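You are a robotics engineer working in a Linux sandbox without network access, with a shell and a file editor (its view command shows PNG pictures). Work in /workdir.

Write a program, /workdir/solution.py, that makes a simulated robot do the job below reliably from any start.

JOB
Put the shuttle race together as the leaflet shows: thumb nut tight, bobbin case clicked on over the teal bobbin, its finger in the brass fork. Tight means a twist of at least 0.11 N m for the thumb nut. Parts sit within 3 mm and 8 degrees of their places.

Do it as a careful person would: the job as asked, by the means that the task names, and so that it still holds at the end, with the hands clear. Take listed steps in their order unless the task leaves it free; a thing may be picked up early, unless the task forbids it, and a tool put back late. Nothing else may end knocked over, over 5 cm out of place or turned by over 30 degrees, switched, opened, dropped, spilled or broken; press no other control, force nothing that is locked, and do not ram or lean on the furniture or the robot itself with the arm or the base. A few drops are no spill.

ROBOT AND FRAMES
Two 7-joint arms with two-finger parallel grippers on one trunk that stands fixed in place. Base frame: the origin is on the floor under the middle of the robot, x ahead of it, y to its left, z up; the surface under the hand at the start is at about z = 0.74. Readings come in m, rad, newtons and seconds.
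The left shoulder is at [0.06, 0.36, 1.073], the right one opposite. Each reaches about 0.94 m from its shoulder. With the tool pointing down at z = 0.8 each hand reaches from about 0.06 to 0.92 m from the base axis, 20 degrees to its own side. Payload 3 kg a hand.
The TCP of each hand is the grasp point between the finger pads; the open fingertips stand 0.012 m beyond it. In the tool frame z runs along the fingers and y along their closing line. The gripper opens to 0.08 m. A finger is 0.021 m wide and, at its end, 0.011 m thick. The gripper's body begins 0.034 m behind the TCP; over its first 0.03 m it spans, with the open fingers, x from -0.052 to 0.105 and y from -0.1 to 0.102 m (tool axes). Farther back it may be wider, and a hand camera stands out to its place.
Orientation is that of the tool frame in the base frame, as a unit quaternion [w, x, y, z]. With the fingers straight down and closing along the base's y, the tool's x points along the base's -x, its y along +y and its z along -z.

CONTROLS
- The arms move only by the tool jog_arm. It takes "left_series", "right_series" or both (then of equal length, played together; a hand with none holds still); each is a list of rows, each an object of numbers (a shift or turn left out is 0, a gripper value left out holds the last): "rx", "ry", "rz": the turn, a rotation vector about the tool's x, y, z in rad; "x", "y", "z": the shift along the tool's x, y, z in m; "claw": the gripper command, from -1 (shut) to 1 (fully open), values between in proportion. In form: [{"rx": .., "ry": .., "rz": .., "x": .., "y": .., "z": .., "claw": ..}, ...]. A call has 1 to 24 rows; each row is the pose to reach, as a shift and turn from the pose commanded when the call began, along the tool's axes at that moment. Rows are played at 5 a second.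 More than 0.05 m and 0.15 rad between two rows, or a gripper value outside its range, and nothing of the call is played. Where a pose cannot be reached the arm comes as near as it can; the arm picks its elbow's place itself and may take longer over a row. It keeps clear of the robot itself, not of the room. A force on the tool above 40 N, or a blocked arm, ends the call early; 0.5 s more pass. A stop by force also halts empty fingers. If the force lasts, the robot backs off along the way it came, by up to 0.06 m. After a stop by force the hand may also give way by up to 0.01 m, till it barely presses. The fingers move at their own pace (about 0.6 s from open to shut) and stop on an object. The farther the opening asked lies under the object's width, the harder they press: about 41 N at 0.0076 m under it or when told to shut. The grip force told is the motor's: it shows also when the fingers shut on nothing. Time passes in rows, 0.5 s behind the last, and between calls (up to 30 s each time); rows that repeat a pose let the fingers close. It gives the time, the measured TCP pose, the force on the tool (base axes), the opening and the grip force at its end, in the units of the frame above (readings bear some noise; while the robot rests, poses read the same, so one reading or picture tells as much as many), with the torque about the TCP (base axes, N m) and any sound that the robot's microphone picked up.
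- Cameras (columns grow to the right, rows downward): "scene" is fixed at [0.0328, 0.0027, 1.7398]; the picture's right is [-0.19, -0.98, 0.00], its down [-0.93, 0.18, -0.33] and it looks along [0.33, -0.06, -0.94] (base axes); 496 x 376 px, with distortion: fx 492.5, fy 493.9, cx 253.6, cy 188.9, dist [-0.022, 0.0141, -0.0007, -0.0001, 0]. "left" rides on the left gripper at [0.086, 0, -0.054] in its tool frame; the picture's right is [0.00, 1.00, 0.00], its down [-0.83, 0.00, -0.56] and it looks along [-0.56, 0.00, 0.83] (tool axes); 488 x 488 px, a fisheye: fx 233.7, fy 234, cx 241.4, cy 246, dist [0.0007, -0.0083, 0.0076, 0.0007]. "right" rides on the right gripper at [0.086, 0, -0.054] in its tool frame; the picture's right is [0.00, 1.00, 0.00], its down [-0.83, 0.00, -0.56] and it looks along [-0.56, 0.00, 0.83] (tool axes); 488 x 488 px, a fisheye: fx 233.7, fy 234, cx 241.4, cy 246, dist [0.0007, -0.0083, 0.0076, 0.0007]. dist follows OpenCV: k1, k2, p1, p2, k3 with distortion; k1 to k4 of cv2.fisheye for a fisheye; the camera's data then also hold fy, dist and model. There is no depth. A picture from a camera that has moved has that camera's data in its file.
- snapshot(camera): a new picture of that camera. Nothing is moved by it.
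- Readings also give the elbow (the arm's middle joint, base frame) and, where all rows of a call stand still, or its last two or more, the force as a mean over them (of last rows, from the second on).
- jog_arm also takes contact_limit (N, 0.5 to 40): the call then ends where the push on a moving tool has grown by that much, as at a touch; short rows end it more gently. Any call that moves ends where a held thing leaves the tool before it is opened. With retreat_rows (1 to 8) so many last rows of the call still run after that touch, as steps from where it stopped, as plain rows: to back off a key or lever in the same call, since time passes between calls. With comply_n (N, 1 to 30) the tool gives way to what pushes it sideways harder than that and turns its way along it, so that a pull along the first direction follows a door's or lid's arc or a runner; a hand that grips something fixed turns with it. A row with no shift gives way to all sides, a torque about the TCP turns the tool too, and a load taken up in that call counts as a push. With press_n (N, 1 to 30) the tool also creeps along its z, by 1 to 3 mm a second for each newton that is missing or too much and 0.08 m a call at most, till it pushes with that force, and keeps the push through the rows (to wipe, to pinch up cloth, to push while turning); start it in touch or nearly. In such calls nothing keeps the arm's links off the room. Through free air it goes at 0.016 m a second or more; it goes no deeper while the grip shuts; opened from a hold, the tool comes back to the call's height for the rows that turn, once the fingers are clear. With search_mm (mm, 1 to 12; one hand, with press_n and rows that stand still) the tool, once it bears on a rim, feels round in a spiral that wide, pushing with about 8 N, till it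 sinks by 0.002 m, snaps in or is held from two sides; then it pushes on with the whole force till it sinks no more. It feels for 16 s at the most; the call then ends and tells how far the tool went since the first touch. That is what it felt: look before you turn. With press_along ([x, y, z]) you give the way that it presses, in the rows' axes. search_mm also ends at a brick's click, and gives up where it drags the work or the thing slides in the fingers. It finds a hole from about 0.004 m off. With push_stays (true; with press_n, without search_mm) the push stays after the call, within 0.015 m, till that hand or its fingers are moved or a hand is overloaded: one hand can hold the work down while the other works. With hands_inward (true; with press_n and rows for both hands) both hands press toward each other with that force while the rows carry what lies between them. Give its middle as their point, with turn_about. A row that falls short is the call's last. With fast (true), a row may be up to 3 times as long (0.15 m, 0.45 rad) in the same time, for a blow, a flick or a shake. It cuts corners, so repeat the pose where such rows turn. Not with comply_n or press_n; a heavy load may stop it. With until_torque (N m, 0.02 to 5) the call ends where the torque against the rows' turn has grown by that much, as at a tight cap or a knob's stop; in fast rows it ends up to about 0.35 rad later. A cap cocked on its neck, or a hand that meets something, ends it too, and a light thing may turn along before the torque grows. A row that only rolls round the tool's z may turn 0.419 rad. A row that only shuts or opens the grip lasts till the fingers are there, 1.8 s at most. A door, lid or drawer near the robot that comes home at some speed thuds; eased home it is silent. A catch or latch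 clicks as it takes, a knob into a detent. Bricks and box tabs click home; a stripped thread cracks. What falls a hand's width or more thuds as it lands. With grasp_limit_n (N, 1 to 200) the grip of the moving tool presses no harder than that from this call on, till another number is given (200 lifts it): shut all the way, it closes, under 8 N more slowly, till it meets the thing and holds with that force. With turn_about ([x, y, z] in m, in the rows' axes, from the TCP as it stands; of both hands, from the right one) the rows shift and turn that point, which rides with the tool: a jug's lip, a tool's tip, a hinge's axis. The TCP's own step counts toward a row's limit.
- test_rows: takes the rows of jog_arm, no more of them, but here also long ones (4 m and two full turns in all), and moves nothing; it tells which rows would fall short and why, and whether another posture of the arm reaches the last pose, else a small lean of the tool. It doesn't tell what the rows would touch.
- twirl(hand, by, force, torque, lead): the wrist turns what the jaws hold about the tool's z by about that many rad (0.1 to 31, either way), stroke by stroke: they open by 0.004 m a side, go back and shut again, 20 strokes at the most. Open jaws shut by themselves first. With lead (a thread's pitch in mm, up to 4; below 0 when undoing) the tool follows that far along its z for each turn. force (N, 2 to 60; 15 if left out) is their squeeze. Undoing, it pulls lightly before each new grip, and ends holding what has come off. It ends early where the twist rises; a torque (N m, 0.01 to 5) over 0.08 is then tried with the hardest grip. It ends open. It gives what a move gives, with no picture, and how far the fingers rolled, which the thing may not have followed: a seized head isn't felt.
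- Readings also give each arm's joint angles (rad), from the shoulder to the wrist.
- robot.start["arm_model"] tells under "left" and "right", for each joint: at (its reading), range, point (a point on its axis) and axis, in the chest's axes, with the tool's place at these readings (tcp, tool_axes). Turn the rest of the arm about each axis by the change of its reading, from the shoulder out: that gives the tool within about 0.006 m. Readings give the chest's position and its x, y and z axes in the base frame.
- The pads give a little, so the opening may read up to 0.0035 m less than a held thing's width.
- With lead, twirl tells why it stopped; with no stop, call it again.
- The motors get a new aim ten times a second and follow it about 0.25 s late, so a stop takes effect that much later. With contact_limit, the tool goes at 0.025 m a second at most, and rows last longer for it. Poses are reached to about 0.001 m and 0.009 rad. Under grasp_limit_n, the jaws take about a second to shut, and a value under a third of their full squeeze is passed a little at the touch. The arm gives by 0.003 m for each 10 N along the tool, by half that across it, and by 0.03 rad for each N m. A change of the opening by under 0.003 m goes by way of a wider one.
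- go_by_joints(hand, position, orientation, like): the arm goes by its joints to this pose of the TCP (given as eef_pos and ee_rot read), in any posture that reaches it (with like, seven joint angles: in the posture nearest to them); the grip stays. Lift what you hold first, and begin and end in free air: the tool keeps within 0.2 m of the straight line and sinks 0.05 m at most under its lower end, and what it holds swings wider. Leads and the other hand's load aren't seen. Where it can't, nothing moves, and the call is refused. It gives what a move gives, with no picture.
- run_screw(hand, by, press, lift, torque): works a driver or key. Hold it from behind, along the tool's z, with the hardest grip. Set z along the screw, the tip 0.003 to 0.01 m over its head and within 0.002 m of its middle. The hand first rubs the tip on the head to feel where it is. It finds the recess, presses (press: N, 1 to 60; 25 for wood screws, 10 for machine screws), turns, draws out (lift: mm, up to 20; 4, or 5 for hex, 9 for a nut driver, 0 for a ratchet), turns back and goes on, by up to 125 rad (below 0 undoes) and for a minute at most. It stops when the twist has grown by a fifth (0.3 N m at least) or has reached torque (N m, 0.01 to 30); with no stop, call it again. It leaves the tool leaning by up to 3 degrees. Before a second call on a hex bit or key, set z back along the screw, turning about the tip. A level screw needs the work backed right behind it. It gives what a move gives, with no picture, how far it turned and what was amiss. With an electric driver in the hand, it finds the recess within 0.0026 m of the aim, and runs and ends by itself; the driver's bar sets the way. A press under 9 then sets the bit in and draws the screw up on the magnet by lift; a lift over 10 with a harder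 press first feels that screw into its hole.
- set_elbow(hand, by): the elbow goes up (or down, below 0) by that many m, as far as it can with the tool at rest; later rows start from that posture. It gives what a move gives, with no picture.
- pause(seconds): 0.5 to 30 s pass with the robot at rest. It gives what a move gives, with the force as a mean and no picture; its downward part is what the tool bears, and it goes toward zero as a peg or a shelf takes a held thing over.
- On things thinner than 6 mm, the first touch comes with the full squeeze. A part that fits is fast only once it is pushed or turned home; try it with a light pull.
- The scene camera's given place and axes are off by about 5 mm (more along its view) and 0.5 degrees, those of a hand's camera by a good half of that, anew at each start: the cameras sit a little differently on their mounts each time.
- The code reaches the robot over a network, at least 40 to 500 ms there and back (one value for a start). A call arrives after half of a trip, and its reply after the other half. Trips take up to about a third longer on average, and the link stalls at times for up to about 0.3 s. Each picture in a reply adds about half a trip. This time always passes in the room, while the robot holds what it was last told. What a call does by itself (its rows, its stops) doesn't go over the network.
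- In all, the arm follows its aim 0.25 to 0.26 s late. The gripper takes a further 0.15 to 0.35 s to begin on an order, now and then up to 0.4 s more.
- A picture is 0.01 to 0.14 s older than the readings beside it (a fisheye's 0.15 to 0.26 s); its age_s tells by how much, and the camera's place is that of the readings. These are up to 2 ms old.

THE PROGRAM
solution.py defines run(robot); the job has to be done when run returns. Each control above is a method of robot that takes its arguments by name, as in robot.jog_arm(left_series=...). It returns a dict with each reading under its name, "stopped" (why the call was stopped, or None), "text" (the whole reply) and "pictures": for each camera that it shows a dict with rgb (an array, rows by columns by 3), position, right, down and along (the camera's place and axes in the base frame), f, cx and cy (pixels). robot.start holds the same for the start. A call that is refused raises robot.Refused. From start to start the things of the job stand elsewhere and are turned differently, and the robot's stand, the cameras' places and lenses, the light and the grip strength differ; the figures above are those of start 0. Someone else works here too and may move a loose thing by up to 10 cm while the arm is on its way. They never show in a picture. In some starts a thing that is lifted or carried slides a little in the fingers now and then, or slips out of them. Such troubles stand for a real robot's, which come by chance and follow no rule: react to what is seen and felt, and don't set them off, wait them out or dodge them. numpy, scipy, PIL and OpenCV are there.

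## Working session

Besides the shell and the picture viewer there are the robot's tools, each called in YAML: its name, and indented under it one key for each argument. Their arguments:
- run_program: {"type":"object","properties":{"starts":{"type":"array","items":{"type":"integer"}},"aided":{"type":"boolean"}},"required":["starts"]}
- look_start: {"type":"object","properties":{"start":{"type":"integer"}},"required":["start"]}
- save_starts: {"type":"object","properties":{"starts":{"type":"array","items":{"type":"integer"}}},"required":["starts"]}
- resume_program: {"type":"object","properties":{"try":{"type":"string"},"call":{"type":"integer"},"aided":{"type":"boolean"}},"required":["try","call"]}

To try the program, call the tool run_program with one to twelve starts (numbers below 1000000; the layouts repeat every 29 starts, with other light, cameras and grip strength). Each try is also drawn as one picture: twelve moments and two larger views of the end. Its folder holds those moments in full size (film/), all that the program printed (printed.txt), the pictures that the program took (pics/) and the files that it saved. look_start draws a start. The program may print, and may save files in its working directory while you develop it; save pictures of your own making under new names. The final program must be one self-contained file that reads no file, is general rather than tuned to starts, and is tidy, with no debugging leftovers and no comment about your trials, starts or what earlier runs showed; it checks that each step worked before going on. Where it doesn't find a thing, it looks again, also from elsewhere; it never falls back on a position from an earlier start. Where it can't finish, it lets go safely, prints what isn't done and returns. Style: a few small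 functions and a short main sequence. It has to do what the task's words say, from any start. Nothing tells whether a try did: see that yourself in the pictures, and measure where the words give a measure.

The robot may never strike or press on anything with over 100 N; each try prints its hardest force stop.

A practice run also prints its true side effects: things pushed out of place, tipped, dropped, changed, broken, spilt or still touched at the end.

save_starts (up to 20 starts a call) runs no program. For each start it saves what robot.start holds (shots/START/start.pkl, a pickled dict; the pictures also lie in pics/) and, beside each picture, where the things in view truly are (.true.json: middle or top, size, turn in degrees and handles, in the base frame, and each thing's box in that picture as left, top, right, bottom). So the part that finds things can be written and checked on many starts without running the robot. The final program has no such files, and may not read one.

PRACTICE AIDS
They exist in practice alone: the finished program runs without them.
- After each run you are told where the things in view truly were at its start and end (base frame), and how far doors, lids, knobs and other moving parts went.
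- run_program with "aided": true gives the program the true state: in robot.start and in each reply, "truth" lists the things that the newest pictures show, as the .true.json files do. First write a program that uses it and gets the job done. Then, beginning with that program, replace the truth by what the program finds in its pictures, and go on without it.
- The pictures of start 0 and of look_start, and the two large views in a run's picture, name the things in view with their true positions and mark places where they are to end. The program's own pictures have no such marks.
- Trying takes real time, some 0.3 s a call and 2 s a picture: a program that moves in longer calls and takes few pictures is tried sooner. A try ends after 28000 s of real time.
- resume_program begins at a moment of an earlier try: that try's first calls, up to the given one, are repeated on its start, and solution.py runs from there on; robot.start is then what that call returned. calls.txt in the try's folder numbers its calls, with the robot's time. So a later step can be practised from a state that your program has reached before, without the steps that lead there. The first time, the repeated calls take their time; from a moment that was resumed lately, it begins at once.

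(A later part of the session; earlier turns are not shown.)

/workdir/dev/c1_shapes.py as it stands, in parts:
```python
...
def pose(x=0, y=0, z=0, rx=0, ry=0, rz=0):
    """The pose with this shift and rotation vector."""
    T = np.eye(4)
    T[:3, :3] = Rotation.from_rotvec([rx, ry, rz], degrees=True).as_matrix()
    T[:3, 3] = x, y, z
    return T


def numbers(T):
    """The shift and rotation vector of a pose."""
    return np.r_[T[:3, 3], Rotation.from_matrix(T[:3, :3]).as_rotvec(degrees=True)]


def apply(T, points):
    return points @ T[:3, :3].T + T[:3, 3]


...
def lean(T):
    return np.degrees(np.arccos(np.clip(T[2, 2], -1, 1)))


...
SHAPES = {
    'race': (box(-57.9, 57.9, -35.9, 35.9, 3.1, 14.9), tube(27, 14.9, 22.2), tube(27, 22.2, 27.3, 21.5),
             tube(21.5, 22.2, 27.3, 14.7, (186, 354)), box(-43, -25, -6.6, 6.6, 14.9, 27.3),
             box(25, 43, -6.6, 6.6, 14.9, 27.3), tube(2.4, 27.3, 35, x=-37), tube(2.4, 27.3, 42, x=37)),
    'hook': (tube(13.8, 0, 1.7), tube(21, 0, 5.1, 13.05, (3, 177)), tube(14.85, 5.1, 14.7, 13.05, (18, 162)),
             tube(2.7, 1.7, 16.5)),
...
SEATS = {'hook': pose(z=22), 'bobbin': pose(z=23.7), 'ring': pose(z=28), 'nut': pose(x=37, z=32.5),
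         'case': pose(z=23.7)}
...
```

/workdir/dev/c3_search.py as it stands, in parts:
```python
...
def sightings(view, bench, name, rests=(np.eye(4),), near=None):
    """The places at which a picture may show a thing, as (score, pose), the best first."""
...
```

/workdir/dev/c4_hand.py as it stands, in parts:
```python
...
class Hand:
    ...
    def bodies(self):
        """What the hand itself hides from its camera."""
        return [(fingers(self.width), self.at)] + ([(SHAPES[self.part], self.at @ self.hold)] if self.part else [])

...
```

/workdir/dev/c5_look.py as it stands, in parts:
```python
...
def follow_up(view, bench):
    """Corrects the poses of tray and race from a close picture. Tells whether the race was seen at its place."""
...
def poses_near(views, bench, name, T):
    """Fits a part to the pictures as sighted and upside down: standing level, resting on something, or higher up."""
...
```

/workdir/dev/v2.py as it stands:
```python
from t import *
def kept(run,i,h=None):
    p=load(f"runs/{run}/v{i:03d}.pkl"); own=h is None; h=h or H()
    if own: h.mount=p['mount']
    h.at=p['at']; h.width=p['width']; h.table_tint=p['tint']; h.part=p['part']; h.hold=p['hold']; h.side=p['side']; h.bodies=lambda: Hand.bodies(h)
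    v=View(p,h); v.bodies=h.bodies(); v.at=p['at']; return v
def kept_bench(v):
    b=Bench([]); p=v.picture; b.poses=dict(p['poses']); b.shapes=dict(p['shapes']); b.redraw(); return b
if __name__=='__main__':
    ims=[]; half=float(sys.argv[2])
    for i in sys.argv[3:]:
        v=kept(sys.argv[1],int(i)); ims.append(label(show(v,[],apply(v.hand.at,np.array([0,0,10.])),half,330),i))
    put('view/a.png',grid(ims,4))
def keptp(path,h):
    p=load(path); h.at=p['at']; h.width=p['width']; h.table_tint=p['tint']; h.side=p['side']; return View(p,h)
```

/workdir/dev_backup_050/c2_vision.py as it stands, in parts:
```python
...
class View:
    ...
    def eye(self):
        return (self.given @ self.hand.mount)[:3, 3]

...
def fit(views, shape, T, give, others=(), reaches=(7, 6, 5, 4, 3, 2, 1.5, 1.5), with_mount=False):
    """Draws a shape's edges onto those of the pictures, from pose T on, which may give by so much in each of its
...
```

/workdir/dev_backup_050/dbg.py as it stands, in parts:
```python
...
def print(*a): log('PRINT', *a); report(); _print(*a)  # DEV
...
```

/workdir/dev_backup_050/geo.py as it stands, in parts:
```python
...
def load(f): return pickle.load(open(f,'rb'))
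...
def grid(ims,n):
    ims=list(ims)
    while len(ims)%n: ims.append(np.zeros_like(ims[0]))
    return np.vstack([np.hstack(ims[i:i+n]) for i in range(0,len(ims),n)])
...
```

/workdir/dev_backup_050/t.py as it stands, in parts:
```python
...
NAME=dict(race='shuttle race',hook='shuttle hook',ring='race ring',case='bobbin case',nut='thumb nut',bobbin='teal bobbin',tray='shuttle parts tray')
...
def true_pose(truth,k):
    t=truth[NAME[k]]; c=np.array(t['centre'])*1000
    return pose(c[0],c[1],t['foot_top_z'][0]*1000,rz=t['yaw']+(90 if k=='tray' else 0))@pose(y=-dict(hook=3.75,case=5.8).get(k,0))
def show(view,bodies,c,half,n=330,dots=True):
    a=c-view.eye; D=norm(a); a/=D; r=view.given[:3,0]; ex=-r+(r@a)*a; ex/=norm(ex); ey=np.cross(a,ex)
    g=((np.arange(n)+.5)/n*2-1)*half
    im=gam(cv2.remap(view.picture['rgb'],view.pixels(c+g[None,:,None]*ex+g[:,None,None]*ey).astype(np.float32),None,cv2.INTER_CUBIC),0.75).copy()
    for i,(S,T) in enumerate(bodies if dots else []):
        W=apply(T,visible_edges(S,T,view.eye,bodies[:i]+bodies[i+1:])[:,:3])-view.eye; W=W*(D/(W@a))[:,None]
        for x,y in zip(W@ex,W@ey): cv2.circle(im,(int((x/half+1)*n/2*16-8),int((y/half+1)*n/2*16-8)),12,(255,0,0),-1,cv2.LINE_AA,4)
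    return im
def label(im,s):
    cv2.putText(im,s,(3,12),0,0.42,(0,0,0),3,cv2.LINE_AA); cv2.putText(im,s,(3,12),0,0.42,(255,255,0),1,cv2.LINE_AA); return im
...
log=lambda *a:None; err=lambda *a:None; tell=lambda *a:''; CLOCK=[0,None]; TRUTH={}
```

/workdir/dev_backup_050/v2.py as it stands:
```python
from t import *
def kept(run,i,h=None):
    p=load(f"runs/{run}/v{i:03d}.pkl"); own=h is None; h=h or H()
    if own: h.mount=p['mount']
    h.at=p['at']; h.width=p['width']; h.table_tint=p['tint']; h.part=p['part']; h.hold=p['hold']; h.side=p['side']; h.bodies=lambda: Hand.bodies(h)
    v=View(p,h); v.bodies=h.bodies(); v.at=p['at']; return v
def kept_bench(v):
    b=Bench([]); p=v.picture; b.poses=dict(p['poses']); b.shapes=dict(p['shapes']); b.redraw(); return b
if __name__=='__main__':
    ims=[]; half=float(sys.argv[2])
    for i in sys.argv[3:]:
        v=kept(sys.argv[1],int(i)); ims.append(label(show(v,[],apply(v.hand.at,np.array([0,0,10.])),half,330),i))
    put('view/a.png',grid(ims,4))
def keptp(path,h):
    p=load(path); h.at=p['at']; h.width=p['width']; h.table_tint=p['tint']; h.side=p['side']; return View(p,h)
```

run_program:
  starts: [22,23,24,25,26,27,8,66]
  aided: true

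```text
start 22: the program ran to its end; ended at 709 s after 362 calls; force stops 0; side effects: none; picture: runs/052_start22/film.png
truly, at the start (base frame, m): shuttle race middle [0.482, 0.139, 0.761], turned 85.0 degrees; shuttle hook middle [0.345, -0.084, 0.749], turned 95.0 degrees; teal bobbin middle [0.344, -0.183, 0.746], turned 138.0 degrees; race ring middle [0.359, 0.007, 0.746], turned 150.0 degrees; thumb nut middle [0.526, -0.122, 0.754], turned -47.0 degrees; bobbin case middle [0.488, -0.056, 0.755], turned -43.0 degrees; leaflet middle [0.716, 0.062, 0.873], turned -90.0 degrees; shuttle parts tray middle [0.486, -0.14, 0.747], turned -87.0 degrees; yellow t-shirt middle [0.706, 0.45, 0.777]; green long-sleeved top middle [0.703, -0.353, 0.769]
truly, at the end (base frame, m): shuttle race middle [0.481, 0.139, 0.761], turned 86.0 degrees; shuttle hook middle [0.478, 0.139, 0.771], turned 84.0 degrees; race ring middle [0.481, 0.139, 0.774], turned 86.0 degrees; thumb nut middle [0.484, 0.176, 0.781], turned -132.0 degrees; bobbin case middle [0.476, 0.14, 0.773], turned 86.0 degrees; leaflet middle [0.716, 0.062, 0.873], turned -90.0 degrees; shuttle parts tray middle [0.487, -0.14, 0.747], turned -87.0 degrees; yellow t-shirt middle [0.706, 0.45, 0.777]
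Looking again: stopped in row 6 (left hand): the held thing left the tool; the commanded pose is now the measured one.
The shuttle race is together.

start 23: the program ran to its end; ended at 666 s after 382 calls; force stops 0; side effects: none; picture: runs/052_start23/film.png
truly, at the start (base frame, m): shuttle race middle [0.486, 0.189, 0.761], turned -21.0 degrees; shuttle hook middle [0.299, -0.08, 0.749], turned -156.0 degrees; teal bobbin middle [0.357, -0.178, 0.752], turned -179.0 degrees; race ring middle [0.462, -0.015, 0.759], turned 41.0 degrees; thumb nut middle [0.55, -0.183, 0.748], turned -45.0 degrees; bobbin case middle [0.291, 0.0, 0.749], turned -111.0 degrees; green long-sleeved top middle [0.653, -0.353, 0.769]; yellow t-shirt middle [0.656, 0.45, 0.777]; leaflet middle [0.721, 0.021, 0.873], turned -79.0 degrees; shuttle parts tray middle [0.425, -0.11, 0.747], turned -90.0 degrees
truly, at the end (base frame, m): shuttle race middle [0.485, 0.189, 0.761], turned -22.0 degrees; shuttle hook middle [0.486, 0.192, 0.771], turned -25.0 degrees; race ring middle [0.485, 0.189, 0.774], turned -22.0 degrees; thumb nut middle [0.519, 0.175, 0.781], turned -41.0 degrees; bobbin case middle [0.487, 0.195, 0.773], turned -23.0 degrees; leaflet middle [0.721, 0.021, 0.873], turned -79.0 degrees; yellow t-shirt middle [0.656, 0.45, 0.777]; shuttle parts tray middle [0.425, -0.11, 0.747], turned -90.0 degrees
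The shuttle race is together.

start 24: the program ran to its end; ended at 721 s after 429 calls; force stops 0; side effects: none; picture: runs/052_start24/film.png
truly, at the start (base frame, m): shuttle race middle [0.61, -0.027, 0.761], turned -54.0 degrees; shuttle hook middle [0.511, -0.165, 0.755], turned 11.0 degrees; teal bobbin middle [0.702, -0.108, 0.746], turned 162.0 degrees; race ring middle [0.415, -0.228, 0.746], turned 79.0 degrees; thumb nut middle [0.487, 0.073, 0.748], turned -27.0 degrees; bobbin case middle [0.718, -0.297, 0.749], turned -38.0 degrees; shuttle parts tray middle [0.541, -0.232, 0.747], turned -92.0 degrees; yellow t-shirt middle [0.806, 0.299, 0.777]; leaflet middle [0.863, -0.102, 0.873], turned -90.0 degrees
truly, at the end (base frame, m): shuttle race middle [0.61, -0.027, 0.761], turned -55.0 degrees; shuttle hook middle [0.613, -0.025, 0.771], turned -57.0 degrees; teal bobbin middle [0.61, -0.027, 0.77], turned 178.0 degrees; race ring middle [0.61, -0.026, 0.774], turned -55.0 degrees; thumb nut middle [0.631, -0.057, 0.781], turned -61.0 degrees; bobbin case middle [0.615, -0.024, 0.773], turned -56.0 degrees; shuttle parts tray middle [0.541, -0.232, 0.747], turned -92.0 degrees; leaflet middle [0.863, -0.102, 0.873], turned -90.0 degrees; yellow t-shirt middle [0.806, 0.299, 0.777]
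The shuttle race is together.

start 25: the program ran to its end; ended at 772 s after 453 calls; force stops 0; side effects: none; picture: runs/052_start25/film.png
truly, at the start (base frame, m): shuttle race middle [0.479, 0.125, 0.761], turned 95.0 degrees; shuttle hook middle [0.428, -0.33, 0.749], turned 45.0 degrees; teal bobbin middle [0.634, 0.037, 0.746], turned -170.0 degrees; race ring middle [0.447, -0.05, 0.757], turned 169.0 degrees; thumb nut middle [0.394, -0.175, 0.748], turned 86.0 degrees; bobbin case middle [0.392, -0.23, 0.749], turned -71.0 degrees; shuttle parts tray middle [0.525, -0.16, 0.747], turned -90.0 degrees; yellow t-shirt middle [0.756, 0.399, 0.777]; leaflet middle [0.793, 0.059, 0.873], turned -94.0 degrees; green long-sleeved top middle [0.753, -0.403, 0.769]
truly, at the end (base frame, m): shuttle race middle [0.48, 0.124, 0.761], turned 92.0 degrees; shuttle hook middle [0.477, 0.125, 0.771], turned 92.0 degrees; teal bobbin middle [0.48, 0.125, 0.77], turned -161.0 degrees; race ring middle [0.48, 0.125, 0.774], turned 92.0 degrees; thumb nut middle [0.478, 0.161, 0.781], turned 66.0 degrees; bobbin case middle [0.474, 0.125, 0.773], turned 91.0 degrees; shuttle parts tray middle [0.525, -0.16, 0.747], turned -90.0 degrees; leaflet middle [0.793, 0.059, 0.873], turned -94.0 degrees; yellow t-shirt middle [0.756, 0.399, 0.777]
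The shuttle race is together.

start 26: the program ran to its end; ended at 648 s after 353 calls; force stops 0; side effects: none; picture: runs/052_start26/film.png
truly, at the start (base frame, m): shuttle race middle [0.557, 0.085, 0.761], turned -109.0 degrees; shuttle hook middle [0.455, -0.002, 0.749], turned -43.0 degrees; teal bobbin middle [0.666, -0.029, 0.746], turned -55.0 degrees; race ring middle [0.676, -0.182, 0.756], turned 18.0 degrees; thumb nut middle [0.651, -0.392, 0.748], turned -54.0 degrees; bobbin case middle [0.548, -0.078, 0.749], turned 59.0 degrees; shuttle parts tray middle [0.575, -0.21, 0.747], turned -90.0 degrees; leaflet middle [0.866, 0.015, 0.873], turned -97.0 degrees
truly, at the end (base frame, m): shuttle race middle [0.556, 0.083, 0.761], turned -109.0 degrees; shuttle hook middle [0.56, 0.082, 0.771], turned -111.0 degrees; teal bobbin middle [0.557, 0.083, 0.77], turned -55.0 degrees; race ring middle [0.556, 0.083, 0.774], turned -109.0 degrees; thumb nut middle [0.544, 0.048, 0.781], turned -23.0 degrees; bobbin case middle [0.562, 0.081, 0.773], turned -107.0 degrees; leaflet middle [0.866, 0.015, 0.873], turned -97.0 degrees; shuttle parts tray middle [0.575, -0.21, 0.747], turned -90.0 degrees; yellow t-shirt middle [0.806, 0.35, 0.777]
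Looking again: a finger met something beside the bobbin.
The shuttle race is together.

start 27: the program ran to its end; ended at 639 s after 355 calls; force stops 0; side effects: none; picture: runs/052_start27/film.png
truly, at the start (base frame, m): shuttle race middle [0.347, 0.207, 0.761], turned 74.0 degrees; shuttle hook middle [0.307, -0.249, 0.749], turned 13.0 degrees; teal bobbin middle [0.356, 0.032, 0.746], turned 104.0 degrees; race ring middle [0.392, -0.062, 0.756], turned -95.0 degrees; thumb nut middle [0.313, -0.006, 0.748], turned 32.0 degrees; bobbin case middle [0.4, -0.316, 0.749], turned 90.0 degrees; yellow t-shirt middle [0.656, 0.399, 0.777]; shuttle parts tray middle [0.428, -0.148, 0.747], turned -90.0 degrees; leaflet middle [0.671, -0.014, 0.873], turned -96.0 degrees
truly, at the end (base frame, m): shuttle race middle [0.347, 0.208, 0.761], turned 74.0 degrees; shuttle hook middle [0.345, 0.21, 0.771], turned 68.0 degrees; teal bobbin middle [0.348, 0.209, 0.77], turned 119.0 degrees; race ring middle [0.347, 0.208, 0.774], turned 74.0 degrees; thumb nut middle [0.358, 0.244, 0.781], turned 12.0 degrees; bobbin case middle [0.342, 0.21, 0.773], turned 75.0 degrees; yellow t-shirt middle [0.656, 0.399, 0.777]; shuttle parts tray middle [0.428, -0.148, 0.747], turned -90.0 degrees; leaflet middle [0.671, -0.014, 0.873], turned -96.0 degrees
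Looking again: the bobbin did not come up.
The shuttle race is together.

start 8: the program ran to its end; ended at 760 s after 360 calls; force stops 0; side effects: none; picture: runs/052_start8/film.png
truly, at the start (base frame, m): shuttle race middle [0.479, 0.08, 0.761], turned 104.0 degrees; shuttle hook middle [0.543, -0.03, 0.749], turned -175.0 degrees; teal bobbin middle [0.369, 0.131, 0.746], turned -142.0 degrees; race ring middle [0.308, -0.036, 0.746], turned 100.0 degrees; thumb nut middle [0.48, -0.366, 0.748], turned 73.0 degrees; bobbin case middle [0.29, -0.272, 0.749], turned 49.0 degrees; shuttle parts tray middle [0.425, -0.21, 0.747], turned -90.0 degrees; green long-sleeved top middle [0.653, -0.453, 0.769]; leaflet middle [0.709, -0.073, 0.873], turned -91.0 degrees; yellow t-shirt middle [0.656, 0.349, 0.777]
truly, at the end (base frame, m): shuttle race middle [0.452, 0.137, 0.761], turned 104.0 degrees; shuttle hook middle [0.449, 0.136, 0.771], turned 103.0 degrees; race ring middle [0.452, 0.137, 0.774], turned 105.0 degrees; thumb nut middle [0.443, 0.173, 0.781], turned 111.0 degrees; bobbin case middle [0.446, 0.135, 0.773], turned 106.0 degrees; yellow t-shirt middle [0.656, 0.349, 0.777]; leaflet middle [0.709, -0.073, 0.873], turned -91.0 degrees; shuttle parts tray middle [0.425, -0.21, 0.747], turned -90.0 degrees
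Looking again: the hook slipped out.
Looking again: stopped in row 7 (left hand): the held thing left the tool; the commanded pose is now the measured one.
Looking again: stopped in row 3 (right hand): the held thing left the tool; the commanded pose is now the measured one.
The shuttle race is together.

start 66: the program ran to its end; ended at 702 s after 398 calls; force stops 0; side effects: none; picture: runs/052_start66/film.png
truly, at the start (base frame, m): shuttle race middle [0.479, 0.08, 0.761], turned 104.0 degrees; shuttle hook middle [0.543, -0.03, 0.749], turned -175.0 degrees; teal bobbin middle [0.369, 0.131, 0.746], turned -142.0 degrees; race ring middle [0.308, -0.036, 0.746], turned 100.0 degrees; thumb nut middle [0.48, -0.366, 0.748], turned 73.0 degrees; bobbin case middle [0.29, -0.272, 0.749], turned 49.0 degrees; shuttle parts tray middle [0.425, -0.21, 0.747], turned -90.0 degrees; leaflet middle [0.709, -0.073, 0.873], turned -91.0 degrees; yellow t-shirt middle [0.656, 0.349, 0.777]; green long-sleeved top middle [0.653, -0.453, 0.769]
truly, at the end (base frame, m): shuttle race middle [0.479, 0.08, 0.761], turned 104.0 degrees; shuttle hook middle [0.477, 0.079, 0.771], turned 103.0 degrees; race ring middle [0.48, 0.08, 0.774], turned 104.0 degrees; thumb nut middle [0.47, 0.115, 0.781], turned 106.0 degrees; bobbin case middle [0.474, 0.078, 0.773], turned 103.0 degrees; leaflet middle [0.709, -0.073, 0.873], turned -91.0 degrees; shuttle parts tray middle [0.425, -0.21, 0.747], turned -90.0 degrees; yellow t-shirt middle [0.656, 0.349, 0.777]
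The shuttle race is together.
```

```bash
cd /workdir; for r in runs/052_*; do echo $r; grep " end " $r/log.txt | sed 's/array//g' | cut -c1-330; done; grep -E "insert|sits|PRINT|last turn|press|gripped|in hand" runs/052_start27/log.txt | cut -c1-250
```

```text
runs/052_start22
[66 c362 709s] end ('hook', ([-0.3, -0.8, 22. , -2. ]), 0) ('bobbin', ([ 0.1, -1. , 24. , 89. ]), 0) ('ring', ([ 0., -0., 28., -0.]), 0) ('nut', ([ 37.1,  -0.4,  33. , 142. ]), 0) ('case', ([ 0.6, -0.7, 24. , -0. ]), 0)
runs/052_start23
[72 c382 666s] end ('hook', ([-0.4, -0.6, 22. , -3. ]), 0) ('bobbin', ([  -0.9,   -0.4,   24. , -121. ]), 0) ('ring', ([ 0.,  0., 28.,  0.]), 0) ('nut', ([ 36.8,  -0.2,  33. , -19. ]), 0) ('case', ([-0.5,  0.5, 24. , -1. ]), 0)
runs/052_start24
[84 c429 721s] end ('hook', ([-0. , -0.1, 22. , -2. ]), 0) ('bobbin', ([  -0.,   -0.,   24., -127.]), 0) ('ring', ([-0.8,  0.6, 28. ,  0. ]), 0) ('nut', ([36.6, -0. , 33. , -6. ]), 0) ('case', ([ 0.3,  0. , 24. , -1. ]), 0)
runs/052_start25
[78 c453 772s] end ('hook', ([ 1.1, -0.8, 22. , -0. ]), 0) ('bobbin', ([  1.,  -0.,  24., 107.]), 0) ('ring', ([ 1., -0., 28., -0.]), 0) ('nut', ([ 37. ,   0.7,  33. , -26. ]), 0) ('case', ([ 1.1,  0.2, 24. , -1. ]), 0)
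runs/052_start26
[65 c353 648s] end ('hook', ([-0.5,  0.4, 22. , -2. ]), 0) ('bobbin', ([-0.3,  0.9, 24. , 54. ]), 0) ('ring', ([ 0., -0., 28.,  0.]), 0) ('nut', ([37.,  0., 33., 86.]), 0) ('case', ([ 0.1,  0.5, 24. ,  2. ]), 0)
runs/052_start27
[66 c355 639s] end ('hook', ([ 1. , -1.3, 22. , -6. ]), 0) ('bobbin', ([ 1.2, -0.7, 24. , 45. ]), 0) ('ring', ([ 0.,  0., 28.,  0.]), 0) ('nut', ([ 37.6,  -0.7,  33. , -62. ]), 0) ('case', ([ 0.6, -0.4, 24. ,  1. ]), 0)
runs/052_start66
[72 c398 702s] end ('hook', ([-0.6, -1.6, 22. , -1. ]), 0) ('bobbin', ([ -1.2,  -0.7,  24. , 101. ]), 0) ('ring', ([-0.2, -1. , 28. ,  0. ]), 0) ('nut', ([36.1,  0.3, 33. ,  2. ]), 0) ('case', ([-0.8, -0.5, 24. , -1. ]), 0)
runs/052_start8
[66 c360 760s] end ('hook', ([-0.3, -0.6, 22. , -1. ]), 0) ('bobbin', ([ -0.,  -0.,  24., 114.]), 0) ('ring', ([-0., -0., 28.,  1.]), 0) ('nut', ([37.1,  0. , 33. ,  7. ]), 0) ('case', ([-0.3,  0.5, 24. ,  2. ]), 0)
[18 c72 129s] sits hook [-453.59  -83.41  -22.    -59.02    0.  ] ('true', array([-452.6,  -89.1,    0. ,  -61. ]), 0)
[20 c82 146s] in hand hook 0.35 [ 0.79  0.79 -0.74  0.91 -0.58  3.37] 16.5 [ 0.3  0.4  0.6 -0.7  1.1  0. ]
[20 c82 146s] gripped hook short -0.1 width 16.5 17.4 24.6
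[21 c87 170s] in hand hook 0.49 [ 0.59  0.55 -0.73  0.14  0.39  4.26] 16.5 [ 0.5  0.4  0.6 -1.6  0.4  0. ]
[21 c90 175s] insert left hook [0. 0.] above -0.1 base [-0.12 -0.23 21.9  -0.04] tips 28.3 ('true', array([ 0. , -0.6, 22. , -2. ]), 0)
[23 c101 196s] sits hook [-0.74 -0.83  0.   -0.07  0.  ] ('true', array([ 0. , -0.6, 22. , -2. ]), 0)
[23 c101 196s] sits hook [-0.74 -0.83  0.   -0.07  0.  ] ('true', array([ 0. , -0.6, 22. , -2. ]), 0)
[30 c124 223s] sits bobbin [-139.95 -112.82  -23.7   -74.84    0.  ] ('true', array([-137.8, -114.4,    0. ,   32. ]), 0)
[32 c133 237s] in hand bobbin 0.5 [-0.92  0.15 -0.55 -0.52  0.31 -0.  ] 19.3 [ 0.   0.8 -0.4 -0.   0.6  0. ]
[32 c133 237s] gripped bobbin short 0.5 width 19.3 20.2 24.7
[33 c139 250s] in hand bobbin 0.55 [-1.33  0.17 -0.2  -0.43 -0.08 -0.  ] 19.3 [-0.5  1.2 -0.5 -0.   0.5  0. ]
[33 c142 256s] insert right bobbin [0. 0.] above 0.1 base [  0.33   0.33  34.   -60.13] tips 37.1 ('true', array([ 1. ,  0.3, 35. , 47. ]), 0)
[35 c151 266s] sits bobbin [  1.25   0.56   2.71 -74.44   8.06] ('true', array([ 1. ,  0.3, 24. , 47. ]), 0)
[37 c161 283s] in hand bobbin 0.19 [ 1.87 -2.75 -0.69 -5.91 -4.54  0.09] 16.6 [-0.2 -1.5  3.2 -0.   6.   1. ]
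[37 c161 283s] gripped bobbin short 2.28 width 16.6 20.2 1.7
[37 c163 286s] PRINT Looking again: the bobbin did not come up.
[39 c170 294s] sits bobbin [0.74 0.59 0.   0.1  0.  ] ('true', array([ 1. ,  0.3, 24. , 44. ]), 0)
[39 c170 294s] sits bobbin [0.74 0.59 0.   0.1  0.  ] ('true', array([ 1. ,  0.3, 24. , 44. ]), 0)
[41 c176 302s] sits ring [-247.61 -115.83  -18.74 -169.3     4.53] ('true', array([-247.1, -117.7,    6. , -169. ]), 4)
[43 c186 323s] in hand ring 0.59 [-0.14  0.32 -0.19  0.11  0.4   0.06] 12.9 [-0.3  0.6  3.6 -0.   4.4  4. ]
[43 c186 323s] gripped ring short -0.14 width 12.9 13.8 28.4
[44 c190 339s] in hand ring 0.55 [-0.    0.17 -0.52  0.2  -0.6   0.1 ] 12.9 [0.2 0.5 0.5 0.2 0.8 0. ]
[44 c193 347s] insert right ring [0. 0.] above -4.8 base [ 0.2   0.18 28.16  0.12] tips 33.2 ('true', array([ 1. ,  0.3, 28. ,  0. ]), 1)
[46 c202 357s] sits ring [-0.54 -0.33  0.    0.17  0.  ] ('true', array([ 0.,  0., 28.,  0.]), 0)
[46 c202 357s] sits ring [-0.54 -0.33  0.    0.17  0.  ] ('true', array([ 0.,  0., 28.,  0.]), 0)
[48 c210 369s] sits nut [-252.25  -23.68  -33.7   -74.26    1.59] ('true', array([-215.1,  -26.3,    0. ,  -42. ]), 0)
[50 c219 383s] in hand nut 0.5 [ 0.68  0.18 -1.68  0.38 -1.74 -0.02] 18.7 [-0.8  0.6  0.5 -0.   2.5  1. ]
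[50 c219 383s] gripped nut short 0.11 width 18.7 19.4 28.7
[51 c223 398s] in hand nut 0.49 [ 0.15 -0.22 -1.54 -1.1   0.88 -0.01] 18.7 [-0.2 -0.2  0.3 -0.   1.4  0. ]
[51 c226 403s] insert right nut [0. 0.] above -2.26 base [ 37.31  -0.19  36.24 -69.93] tips 40.2 ('true', array([ 37.4,   0.3,  38. , -41. ]), 0)
[53 c235 413s] sits nut [-0.41 -0.15  5.48  4.04  3.08] ('true', array([ 37.4,   0.3,  38. , -41. ]), 0)
[54 c299 539s] last turn  18.8 [-0.09, 0.03, 0.09] ('true', array([ 37.6,  -0.7,  33. , -62. ]), 0) [ 0.4 -0.   0.   0.3  0.   0. ]
[56 c309 550s] sits nut [ 0.09 -1.06  1.18  3.21  2.75] ('true', array([ 37.6,  -0.7,  33. , -62. ]), 0)
[56 c309 550s] sits nut [ 0.09 -1.06  1.18  3.21  2.75] ('true', array([ 37.6,  -0.7,  33. , -62. ]), 0)
[58 c315 559s] sits case [-487.69 -200.28  -24.39   14.92    1.44] ('true', array([-487.5, -201. ,    0. ,   16. ]), 0)
[60 c325 575s] in hand case 0.52 [-0.27  0.14 -1.23 -0.05  0.78 -0.53] 23.5 [ 0.4 -0.   0.5 -0.5  0.8  0. ]
[60 c325 575s] gripped case short 0.29 width 23.5 24.6 24.9
[61 c330 601s] in hand case 0.55 [-0.04  0.16 -1.4   0.29  1.03 -0.46] 23.5 [ 0.2 -0.3  0.7 -0.7  0.9  1. ]
[61 c333 608s] insert right case [0. 0.] above -4.0 base [ 0.73 -0.83 28.8  -0.19] tips 37.0 ('true', array([ 0.9, -1.4, 29. ,  1. ]), 1)
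[63 c342 618s] sits case [0.05 0.29 2.45 0.86 0.53] ('true', array([ 0.6, -0.4, 25. ,  1. ]), 0)
[64 c347 629s] press 8 0.5 snap ('true', array([ 0.6, -0.4, 24. ,  1. ]), 0)
[66 c354 636s] sits case [ 1.19 -0.24  0.    1.79  0.  ] ('true', array([ 0.6, -0.4, 24. ,  1. ]), 0)
[66 c354 636s] sits case [ 1.19 -0.24  0.    1.79  0.  ] ('true', array([ 0.6, -0.4, 24. ,  1. ]), 0)
[66 c354 636s] PRINT The shuttle race is together.
```

```bash
cd /workdir; grep -E "insert|PRINT|last turn|press|stroke|follow race" runs/052_start25/log.txt | cut -c1-230 | tail -62
```

```text
[39 c181 321s]    follow race 0.38 [-0.17 -0.03 -0.64] [ 0.5  0.3 -0.   0.1  0.   0. ]
[40 c185 325s]    follow race 0.35 [ 0.22  0.19 -0.05] [ 0.3  0.5 -0.   0.   0.   0. ]
[45 c206 372s]    follow race 0.49 [ 0.33  0.02 -0.15] [ 0.3  0.8 -0.  -0.1  0.   0. ]
[45 c209 376s] insert right nut [0. 0.] above 3.4 base [ 38.01  -0.4   41.9  -69.8 ] tips 44.3 ('true', array([38.1, -0.3, 42. , 15. ]), 1)
[46 c212 379s]    follow race 0.52 [0.02 0.13 0.07] [ 0.1  0.8 -0.  -0.   0.   0. ]
[46 c215 384s] insert right nut [-0.07  0.07] above 2.9 base [ 37.3   -0.42  41.4  -69.87] tips 43.81 ('true', array([37.1, -0.2, 41. , 15. ]), 1)
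[47 c218 386s]    follow race 0.51 [-0.09  0.   -0.01] [ 0.2  0.7 -0.  -0.   0.   0. ]
[47 c221 391s] insert right nut [ 0.02 -0.2 ] above 3.2 base [ 37.66  -0.74  41.7  -69.86] tips 44.11 ('true', array([38. , -1.3, 42. , 15. ]), 1)
[48 c224 394s]    follow race 0.5 [-0.04  0.26 -0.01] [-0.1  0.7 -0.  -0.1  0.   0. ]
[48 c229 402s] insert right nut [0.18 0.24] above -0.19 base [ 36.86   0.26  38.31 -69.85] tips 40.71 ('true', array([37.1, -0.2, 39. , 15. ]), 0)
[49 c235 409s]    follow race 0.53 [0.1  0.38 0.39] [-0.5  0.7 -0.   0.3  0.   0. ]
[50 c238 412s]    follow race 0.48 [-0.22 -0.45 -0.19] [-0.   0.6 -0.   0.2  0.   0. ]
[51 c243 423s]    follow race 0.44 [-0.63  0.11  0.19] [-0.1 -0.1 -0.   0.3  0.   0. ]
[51 c247 430s] stroke 240.36 0 18.7 20.3 [0.06, 0.04, -0.02] [ 0.4  -0.46 23.81] ('true', array([ 37.1,  -0.2,  37. , 143. ]), 0) [-0.1 -0.1 -0.   0.3  0.   0. ]
[51 c252 442s] stroke 480.6 0 18.7 20.9 [-0.01, -0.03, 0.0] [ 1.19  0.47 22.81] ('true', array([ 37.1,  -0.2,  37. , -95. ]), 0) [-0.1 -1.1 -0.   0.3  0.   0. ]
[51 c257 453s] stroke 720.98 0 18.9 20.3 [-0.02, 0.02, -0.03] [ 0.81 -0.39 22.51] ('true', array([37.1, -0.2, 36. , 26. ]), 0) [-0.1 -1.1 -0.   0.3  0.   0. ]
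[51 c262 464s] stroke 961.44 0 18.9 20.8 [-0.01, 0.01, 0.0] [ 0.99  0.49 21.11] ('true', array([ 37.2,   0.1,  36. , 145. ]), 0) [-0.1 -1.1 -0.  -0.7  0.   0. ]
[51 c267 474s] stroke 1202.13 0 18.6 21.1 [0.01, -0.01, -0.01] [ 1.17  0.28 22.01] ('true', array([ 37.2,   0.1,  35. , -95. ]), 0) [-0.1 -1.1 -0.  -0.7  0.   0. ]
[51 c272 485s] stroke 1442.81 0 18.5 20.2 [-0.02, -0.03, 0.01] [ 1.33 -0.14 21.61] ('true', array([37.1, -0.2, 35. , 26. ]), 0) [-0.1 -1.1 -0.   0.3  0.   0. ]
[51 c277 495s] stroke 1683.11 0 19.1 20.6 [-0.03, 0.01, 0.01] [ 0.84  0.   20.81] ('true', array([ 37.2,   0.8,  34. , 146. ]), 0) [-0.1 -1.1 -0.   0.3  0.   0. ]
[51 c282 506s] stroke 1923.67 0 18.6 20.9 [-0.07, 0.01, 0.02] [ 1.07  0.28 20.01] ('true', array([ 37.1,  -0.2,  34. , -94. ]), 0) [-0.1 -1.1 -0.   0.3  0.   0. ]
[51 c287 516s] stroke 2164.1 0 18.7 21.1 [0.05, 0.04, 0.04] [ 1.06  0.18 19.71] ('true', array([37.1, -0.2, 33. , 27. ]), 0) [-0.1 -1.1 -0.   0.3  0.   0. ]
[51 c292 526s] stroke 2209.16 1 19.0 21.4 [-0.04, -0.03, 0.03] [ 1.15  0.08 19.21] ('true', array([ 37.1,  -0.2,  33. , -21. ]), 0) [-0.1 -1.1 -0.   0.3  0.   0. ]
[51 c297 532s] stroke 2231.75 2 18.4 20.8 [-0.01, -0.06, 0.07] [ 0.72 -0.29 17.91] ('true', array([ 37.2,   0.8,  33. , -26. ]), 0) [-1.1 -1.1 -0.   0.3  0.   0. ]
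[51 c302 539s] stroke 2256.93 3 19.0 20.6 [-0.05, -0.02, -0.01] [-0.01  0.49 18.81] ('true', array([ 37.1,   0.4,  33. , -26. ]), 0) [-1.1 -1.1 -0.   1.3  0.   0. ]
[51 c303 544s] last turn  19.0 [0.06, -0.04, 0.1] ('true', array([ 37. ,  -0.9,  33. , -27. ]), 0) [-1.1  0.9 -0.   2.3  0.   0. ]
[52 c309 551s]    follow race 0.59 [-0.82 -1.6  -2.47] [ 0.6  0.3 -0.  -0.1  0.   0. ]
[53 c313 556s]    follow race 0.47 [ 0.15  0.21 -0.03] [ 0.4  0.4 -0.  -0.2  0.   0. ]
[58 c333 601s]    follow race 0.45 [0.25 0.08 0.01] [ 0.3  0.6 -0.  -0.2  0.   0. ]
[58 c336 606s] insert right case [0. 0.] above 4.41 base [ 0.2   1.43 37.   -0.11] tips 45.41 ('true', array([ 0.8,  1.2, 37. , -6. ]), 0)
[59 c339 609s]    follow race 0.44 [-0.19  0.1   0.02] [ 0.2  0.4 -0.  -0.1  0.   0. ]
[59 c342 614s] insert right case [-0.07  0.07] above 4.41 base [-0.21  0.81 37.01 -0.13] tips 45.41 ('true', array([ 0.7,  0.2, 37. , -6. ]), 0)
[60 c346 618s]    follow race 0.43 [-0.05 -0.34 -0.06] [ 0.5  0.4 -0.  -0.2  0.   0. ]
[60 c349 623s] insert right case [ 0.02 -0.2 ] above 4.21 base [ 1.33 -0.47 36.8   0.41] tips 45.21 ('true', array([ 1.8, -0.9, 37. , -5. ]), 0)
[61 c352 626s]    follow race 0.44 [0.17 0.18 0.01] [ 0.3  0.6 -0.  -0.2  0.   0. ]
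[61 c355 633s] insert right case [0.18 0.24] above -3.99 base [ 1.18 -0.29 28.61 -0.07] tips 37.01 ('true', array([ 1.7,  0.1, 29. , -6. ]), 1)
[62 c360 640s]    follow race 0.56 [ 0.21  0.7  -0.48] [-0.4  0.7 -0.   0.3  0.   0. ]
[63 c364 644s]    follow race 0.4 [ 0.08 -0.13 -0.04] [-0.2  0.8 -0.   0.3  0.   0. ]
[64 c367 649s]    follow race 0.43 [-0.13  0.15  0.01] [-0.4  0.7 -0.   0.3  0.   0. ]
[66 c377 662s]    follow race 0.44 [-0.17  0.21  0.12] [-0.6  0.5 -0.   0.4  0.   0. ]
[66 c380 667s] insert right case [0. 0.] above 8.91 base [-0.18  0.27 37.52  0.18] tips 49.91 ('true', array([ 1.3,  1.2, 35. ,  1. ]), 4)
[67 c383 670s]    follow race 0.43 [ 0.04  0.07 -0.04] [-0.7  0.5 -0.   0.4  0.   0. ]
[67 c388 678s] insert right case [-0.07  0.07] above 9.01 base [-0.67  1.42 37.62  0.21] tips 50.01 ('true', array([ 0.4,  2.2, 36. ,  1. ]), 4)
[68 c391 681s]    follow race 0.43 [-0.39 -0.25  0.03] [-0.4  0.2 -0.   0.4  0.   0. ]
[68 c395 687s] insert right case [ 0.02 -0.2 ] above 8.71 base [-0.48  0.6  37.33 -0.29] tips 49.71 ('true', array([ 0.3,  2.2, 35. , -0. ]), 5)
[69 c398 690s]    follow race 0.42 [ 0.2   0.03 -0.01] [-0.4  0.4 -0.   0.4  0.   0. ]
[69 c402 697s] insert right case [0.18 0.24] above 8.11 base [-1.02 -0.22 36.73 -0.28] tips 49.11 ('true', array([ 0.2,  1.2, 34. , -0. ]), 7)
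[70 c405 700s]    follow race 0.44 [-0.04 -0.16 -0.  ] [-0.3  0.3 -0.   0.4  0.   0. ]
[70 c408 705s] insert right case [-0.39 -0.07] above 8.41 base [-0.2  -0.18 37.05  0.19] tips 49.41 ('true', array([ 0.2,  1.2, 35. , -0. ]), 5)
[71 c411 708s]    follow race 0.43 [ 0.11 -0.03  0.04] [-0.2  0.4 -0.   0.4  0.   0. ]
[71 c415 714s] insert right case [ 0.42 -0.27] above 8.71 base [-0.13  0.39 37.29  0.2 ] tips 49.71 ('true', array([ 1.2,  1.2, 35. , -0. ]), 5)
[72 c418 717s]    follow race 0.44 [-0.11  0.18 -0.06] [-0.4  0.3 -0.   0.4  0.   0. ]
[72 c421 722s] insert right case [-0.16  0.58] above 8.61 base [-0.33  0.31 37.23  0.21] tips 49.61 ('true', array([ 0.2,  1.2, 35. , -0. ]), 5)
[73 c424 725s]    follow race 0.43 [ 0.   -0.09  0.03] [-0.3  0.3 -0.   0.4  0.   0. ]
[73 c428 734s] insert right case [-0.32 -0.62] above -3.39 base [ 0.42 -0.83 25.23  0.19] tips 37.61 ('true', array([ 1.2,  0.2, 24. , -0. ]), 1)
[74 c434 741s]    follow race 0.53 [ 0.48  0.01 -0.09] [-0.4  0.8 -0.   0.3  0.   0. ]
[75 c438 746s]    follow race 0.41 [ 0.08 -0.13 -0.05] [-0.2  0.9 -0.   0.3  0.   0. ]
[76 c441 751s]    follow race 0.45 [ 0.24  0.09 -0.12] [-0.3  1.1 -0.   0.2  0.   0. ]
[76 c443 757s] press 8 0.4 snap ('true', array([ 1.1,  0.2, 24. , -1. ]), 0)
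[77 c448 763s]    follow race 0.48 [ 0.01 -0.16  0.06] [-0.2  1.1 -0.   0.2  0.   0. ]
[78 c452 767s]    follow race 0.44 [-0.26  0.2  -0.01] [-0.4  0.9 -0.   0.2  0.   0. ]
[78 c452 767s] PRINT The shuttle race is together.
```

```bash
cd /workdir; cat > dev/k3.py <<'E'
from v2 import *
import glob
run=sys.argv[1]; name=sys.argv[2]; last=None
for f in sorted(glob.glob(f'runs/{run}/v*.pkl')):
    p=load(f); tr=p['truth']
    if NAME[name] not in tr or NAME['race'] not in tr: continue
    n=numbers(inv(true_pose(tr,'race'))@true_pose(tr,name))[[0,1,2,5]].round(1)
    if last is None or abs(n-last).max()>0.9: print(f[-7:-4],p['call'],p['part'],n)
    last=n
E
python3 dev/k3.py 052_start27 hook; grep -v "follow" runs/052_start25/log.txt | sed -n '/^\[5[3-9]/,$p' | grep -v ALT | cut -c1-210 | head -40
```

```text
001 4 None [-452.6  -89.1    0.   -61. ]
021 87 hook [ 1.  -0.3 51.  -2. ]
022 98 None [ 0.  -0.6 22.  -2. ]
034 148 None [ 0.8  0.6 22.  -1. ]
037 161 bobbin [ 0.7 -0.3 22.  -6. ]
055 305 None [ 0.6 -0.3 22.  -7. ]
062 339 None [ 0.7 -0.3 22.  -6. ]
065 351 None [ 1.  -1.3 22.  -6. ]
[53 c313 556s] inspect right nut [(0.52, 0), (0.5, 0), (0.48, 3), (0.33, 174), (0.28, 0)] [-0.7  0.2 -0.5  0.   0.   0. ]
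[53 c313 556s] located nut [-0.7  0.2 -0.5  0.   0.   0. ]
[53 c313 556s] sits nut [-0.14  0.27  0.    1.3   0.01] ('true', array([ 37. ,  -0.9,  33. , -27. ]), 0)
[53 c313 556s] sits nut [-0.14  0.27  0.    1.3   0.01] ('true', array([ 37. ,  -0.9,  33. , -27. ]), 0)
[55 c319 564s] inspect right case [(0.61, 0), (0.59, 0), (0.58, 1), (0.56, 2), (0.55, 2)] [0.  0.5 0.  0.5 0.  0. ]
[55 c319 564s] located case [0.  0.5 0.  0.6 0.  0. ]
[55 c319 564s] sits case [-350.66  111.36  -23.73 -163.27    0.  ] ('true', array([-350.5,  112. ,    0. , -164. ]), 0)
[55 c319 564s] grip right case [-0. -0. 20. 50.] 24.6 cost 0.43 0.06 roll -86.94 lean 0.0
[55 c321 572s]   SHORT right [ 389.1 -230.4  782.4] -87.11 [ 0.76  0.23 -0.26  2.81  0.51  0.12  0.36] : row 1
[55 c321 572s]   elbow [ 1.05  0.27 -0.48  2.78  0.81  0.17  0.15] [ 0.76  0.23 -0.26  2.81  0.51  0.12  0.36] [ 0.  -0.6 -0.3] 1.3 
[56 c323 573s] hover case 0.57 [ 0.24  0.61 -0.01 -0.1  -0.01 -1.21]
[57 c329 582s] in hand case 0.53 [-0.21  0.22 -0.62  0.09 -0.21  0.8 ] 24.0 [ 0.3 -0.3  0.6 -0.2  0.2  0. ]
[57 c329 582s] gripped case short 0.2 width 24.0 24.6 13.3
[58 c333 601s] in hand case 0.51 [-0.06  0.06 -0.57  0.85  0.42 -1.43] 23.9 [-0.2  0.2  0.9  7.2  1.1  0. ]
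[58 c336 606s] insert right case [0. 0.] above 4.41 base [ 0.2   1.43 37.   -0.11] tips 45.41 ('true', array([ 0.8,  1.2, 37. , -6. ]), 0)
[59 c339 609s] in hand case 0.51 [-0.01  0.05 -0.69  0.66  0.26 -1.55] 23.9 [-0.2 -0.2  1.   7.3  0.4  0. ]
[59 c342 614s] insert right case [-0.07  0.07] above 4.41 base [-0.21  0.81 37.01 -0.13] tips 45.41 ('true', array([ 0.7,  0.2, 37. , -6. ]), 0)
[60 c346 618s] in hand case 0.53 [ 0.02  0.06 -0.69  0.66  0.11 -1.69] 23.9 [0.6 0.1 0.9 7.4 0.3 0. ]
[60 c349 623s] insert right case [ 0.02 -0.2 ] above 4.21 base [ 1.33 -0.47 36.8   0.41] tips 45.21 ('true', array([ 1.8, -0.9, 37. , -5. ]), 0)
[61 c352 626s] in hand case 0.52 [ 0.05  0.07 -0.72  0.7   0.08 -1.55] 23.9 [0.3 0.  0.3 6.8 0.8 0. ]
[61 c355 633s] insert right case [0.18 0.24] above -3.99 base [ 1.18 -0.29 28.61 -0.07] tips 37.01 ('true', array([ 1.7,  0.1, 29. , -6. ]), 1)
[63 c364 644s] inspect right case [(0.48, 1), (0.38, 0), (0.36, 2), (0.36, 0), (0.3, 6)] [ 0.9 -1.   2.3 -1.5  1.4  5. ]
[63 c364 644s] located case [ 0.5 -0.9  2.  -0.8  1.   5. ]
[63 c364 644s] sits case [-0.4  -0.52  3.31 -9.13  1.02] ('true', array([ 1.4,  0.2, 25. , -8. ]), 5)
[63 c364 644s] grip right case [-2.57 -3.06 23.5  50.  ] 24.6 cost 7.7 0.06 roll 39.5 lean 0.0
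[64 c367 649s] hover case 0.51 [-0.3  -0.37  0.03  0.26 -0.12  0.15]
[65 c373 658s] in hand case 0.45 [ 0.46 -0.1   0.03 -0.68 -1.92  0.25] 23.7 [ 0.1  0.1  2.2 -1.1  3.   4. ]
[65 c373 658s] gripped case short 0.68 width 23.7 24.6 13.7
[66 c377 662s] in hand case 0.54 [ 0.34  0.11  0.3  -0.61 -2.05 -0.03] 23.7 [ 0.3 -0.2  2.3 -0.9  2.1  3. ]
[66 c380 667s] insert right case [0. 0.] above 8.91 base [-0.18  0.27 37.52  0.18] tips 49.91 ('true', array([ 1.3,  1.2, 35. ,  1. ]), 4)
[67 c383 670s] in hand case 0.55 [ 0.34  0.03  0.14 -0.72 -2.39 -0.17] 23.7 [ 0.5 -0.3  2.4 -0.3  2.4  4. ]
[67 c388 678s] insert right case [-0.07  0.07] above 9.01 base [-0.67  1.42 37.62  0.21] tips 50.01 ('true', array([ 0.4,  2.2, 36. ,  1. ]), 4)
[68 c391 681s] in hand case 0.55 [ 0.36  0.04  0.16 -0.82 -2.41  0.16] 23.7 [ 0.5 -0.4  2.4 -0.6  2.5  4. ]
[68 c395 687s] insert right case [ 0.02 -0.2 ] above 8.71 base [-0.48  0.6  37.33 -0.29] tips 49.71 ('true', array([ 0.3,  2.2, 35. , -0. ]), 5)
[69 c398 690s] in hand case 0.53 [ 0.54 -0.01  0.19 -0.44 -2.76  0.28] 23.6 [ 0.3 -0.6  2.4 -0.2  2.8  5. ]
[69 c402 697s] insert right case [0.18 0.24] above 8.11 base [-1.02 -0.22 36.73 -0.28] tips 49.11 ('true', array([ 0.2,  1.2, 34. , -0. ]), 7)
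[70 c405 700s] in hand case 0.55 [ 1.07  0.13  0.09 -0.26 -3.8   0.71] 23.6 [ 0.5 -0.5  2.7 -0.7  3.9  6. ]
[70 c408 705s] insert right case [-0.39 -0.07] above 8.41 base [-0.2  -0.18 37.05  0.19] tips 49.41 ('true', array([ 0.2,  1.2, 35. , -0. ]), 5)
[71 c411 708s] in hand case 0.54 [ 0.69  0.26  0.11 -0.32 -2.85  0.98] 23.6 [ 0.5  0.   2.7 -0.4  3.2  5. ]
[71 c415 714s] insert right case [ 0.42 -0.27] above 8.71 base [-0.13  0.39 37.29  0.2 ] tips 49.71 ('true', array([ 1.2,  1.2, 35. , -0. ]), 5)
```

```bash
cd /workdir; cat > dev/k4.py <<'E'
from v2 import *
import re
out=[]
for f in sorted(glob.glob('runs/049*/log.txt')+glob.glob('runs/05*/log.txt')):
    run=f.split('/')[1]
    for l in open(f):
        m=re.match(r'\[(\d+) .*located (\w+)',l)
        if not m: continue
        i,name=int(m[1]),m[2]
        p=load(f'runs/{run}/v{i:03d}.pkl'); tr=p['truth']
        if NAME[name] not in tr: continue
        n=numbers(inv(true_pose(tr,'race')@SEATS[name])@true_pose(tr,name)); tilt=tr[NAME[name]]['tilt']
        if np.hypot(*n[:2])>8: continue
        v=kept(run,i-1); w=kept(run,i,v.hand); views=[v,w]; b=kept_bench(w)
        for u in views: u.hand.at=u.at; follow_up(u,b)
        seat=b.poses['race']@SEATS[name]
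        res=list(poses_near(views,b,name,seat))
        for _,T in sightings(v,b,name,[np.eye(4)],seat)[:3]: res+=poses_near(views,b,name,T)
        out.append((run,i,name,n,tilt,[(s,numbers(inv(seat)@T),lean(T)) for T,s in res]))
pickle.dump(out,open('dev/seat.pkl','wb')); print(len(out))
E
timeout 560 python3 dev/k4.py
```

```text
140
```

```bash
cd /workdir; cat > dev/k5.py <<'E'
from v2 import *
v=kept('052_start25',58); u=kept('052_start25',57); h=v.hand; ims=[]
for rz in -8,0,8:
    T,s=fit([v],SHAPES['case'],h.at@h.hold@pose(rz=rz),(0.8,0.8,3,3,3,3),h.bodies()[:1]); print(rz,round(s,3),numbers(inv(h.at@h.hold)@T))
    ims.append(label(show(v,[(SHAPES['case'],T)],T[:3,3]+[0,0,12],32),f'{rz}'))
ims.append(label(show(v,[],T[:3,3]+[0,0,12],32),'58')); ims.append(label(show(u,[],apply(u.at@u.hand.hold,np.array([0,0,12.])),32),'57'))
put('view/a.png',grid(ims,5))
E
python3 dev/k5.py
```

```text
-8 0.563 [ 0.09 -0.18  0.64 -0.19 -0.2  -6.49]
0 0.513 [ 0.09 -0.23  0.59 -0.89 -0.42  1.41]
8 0.516 [ 0.03 -0.26  0.73 -0.24 -0.13  5.21]
```

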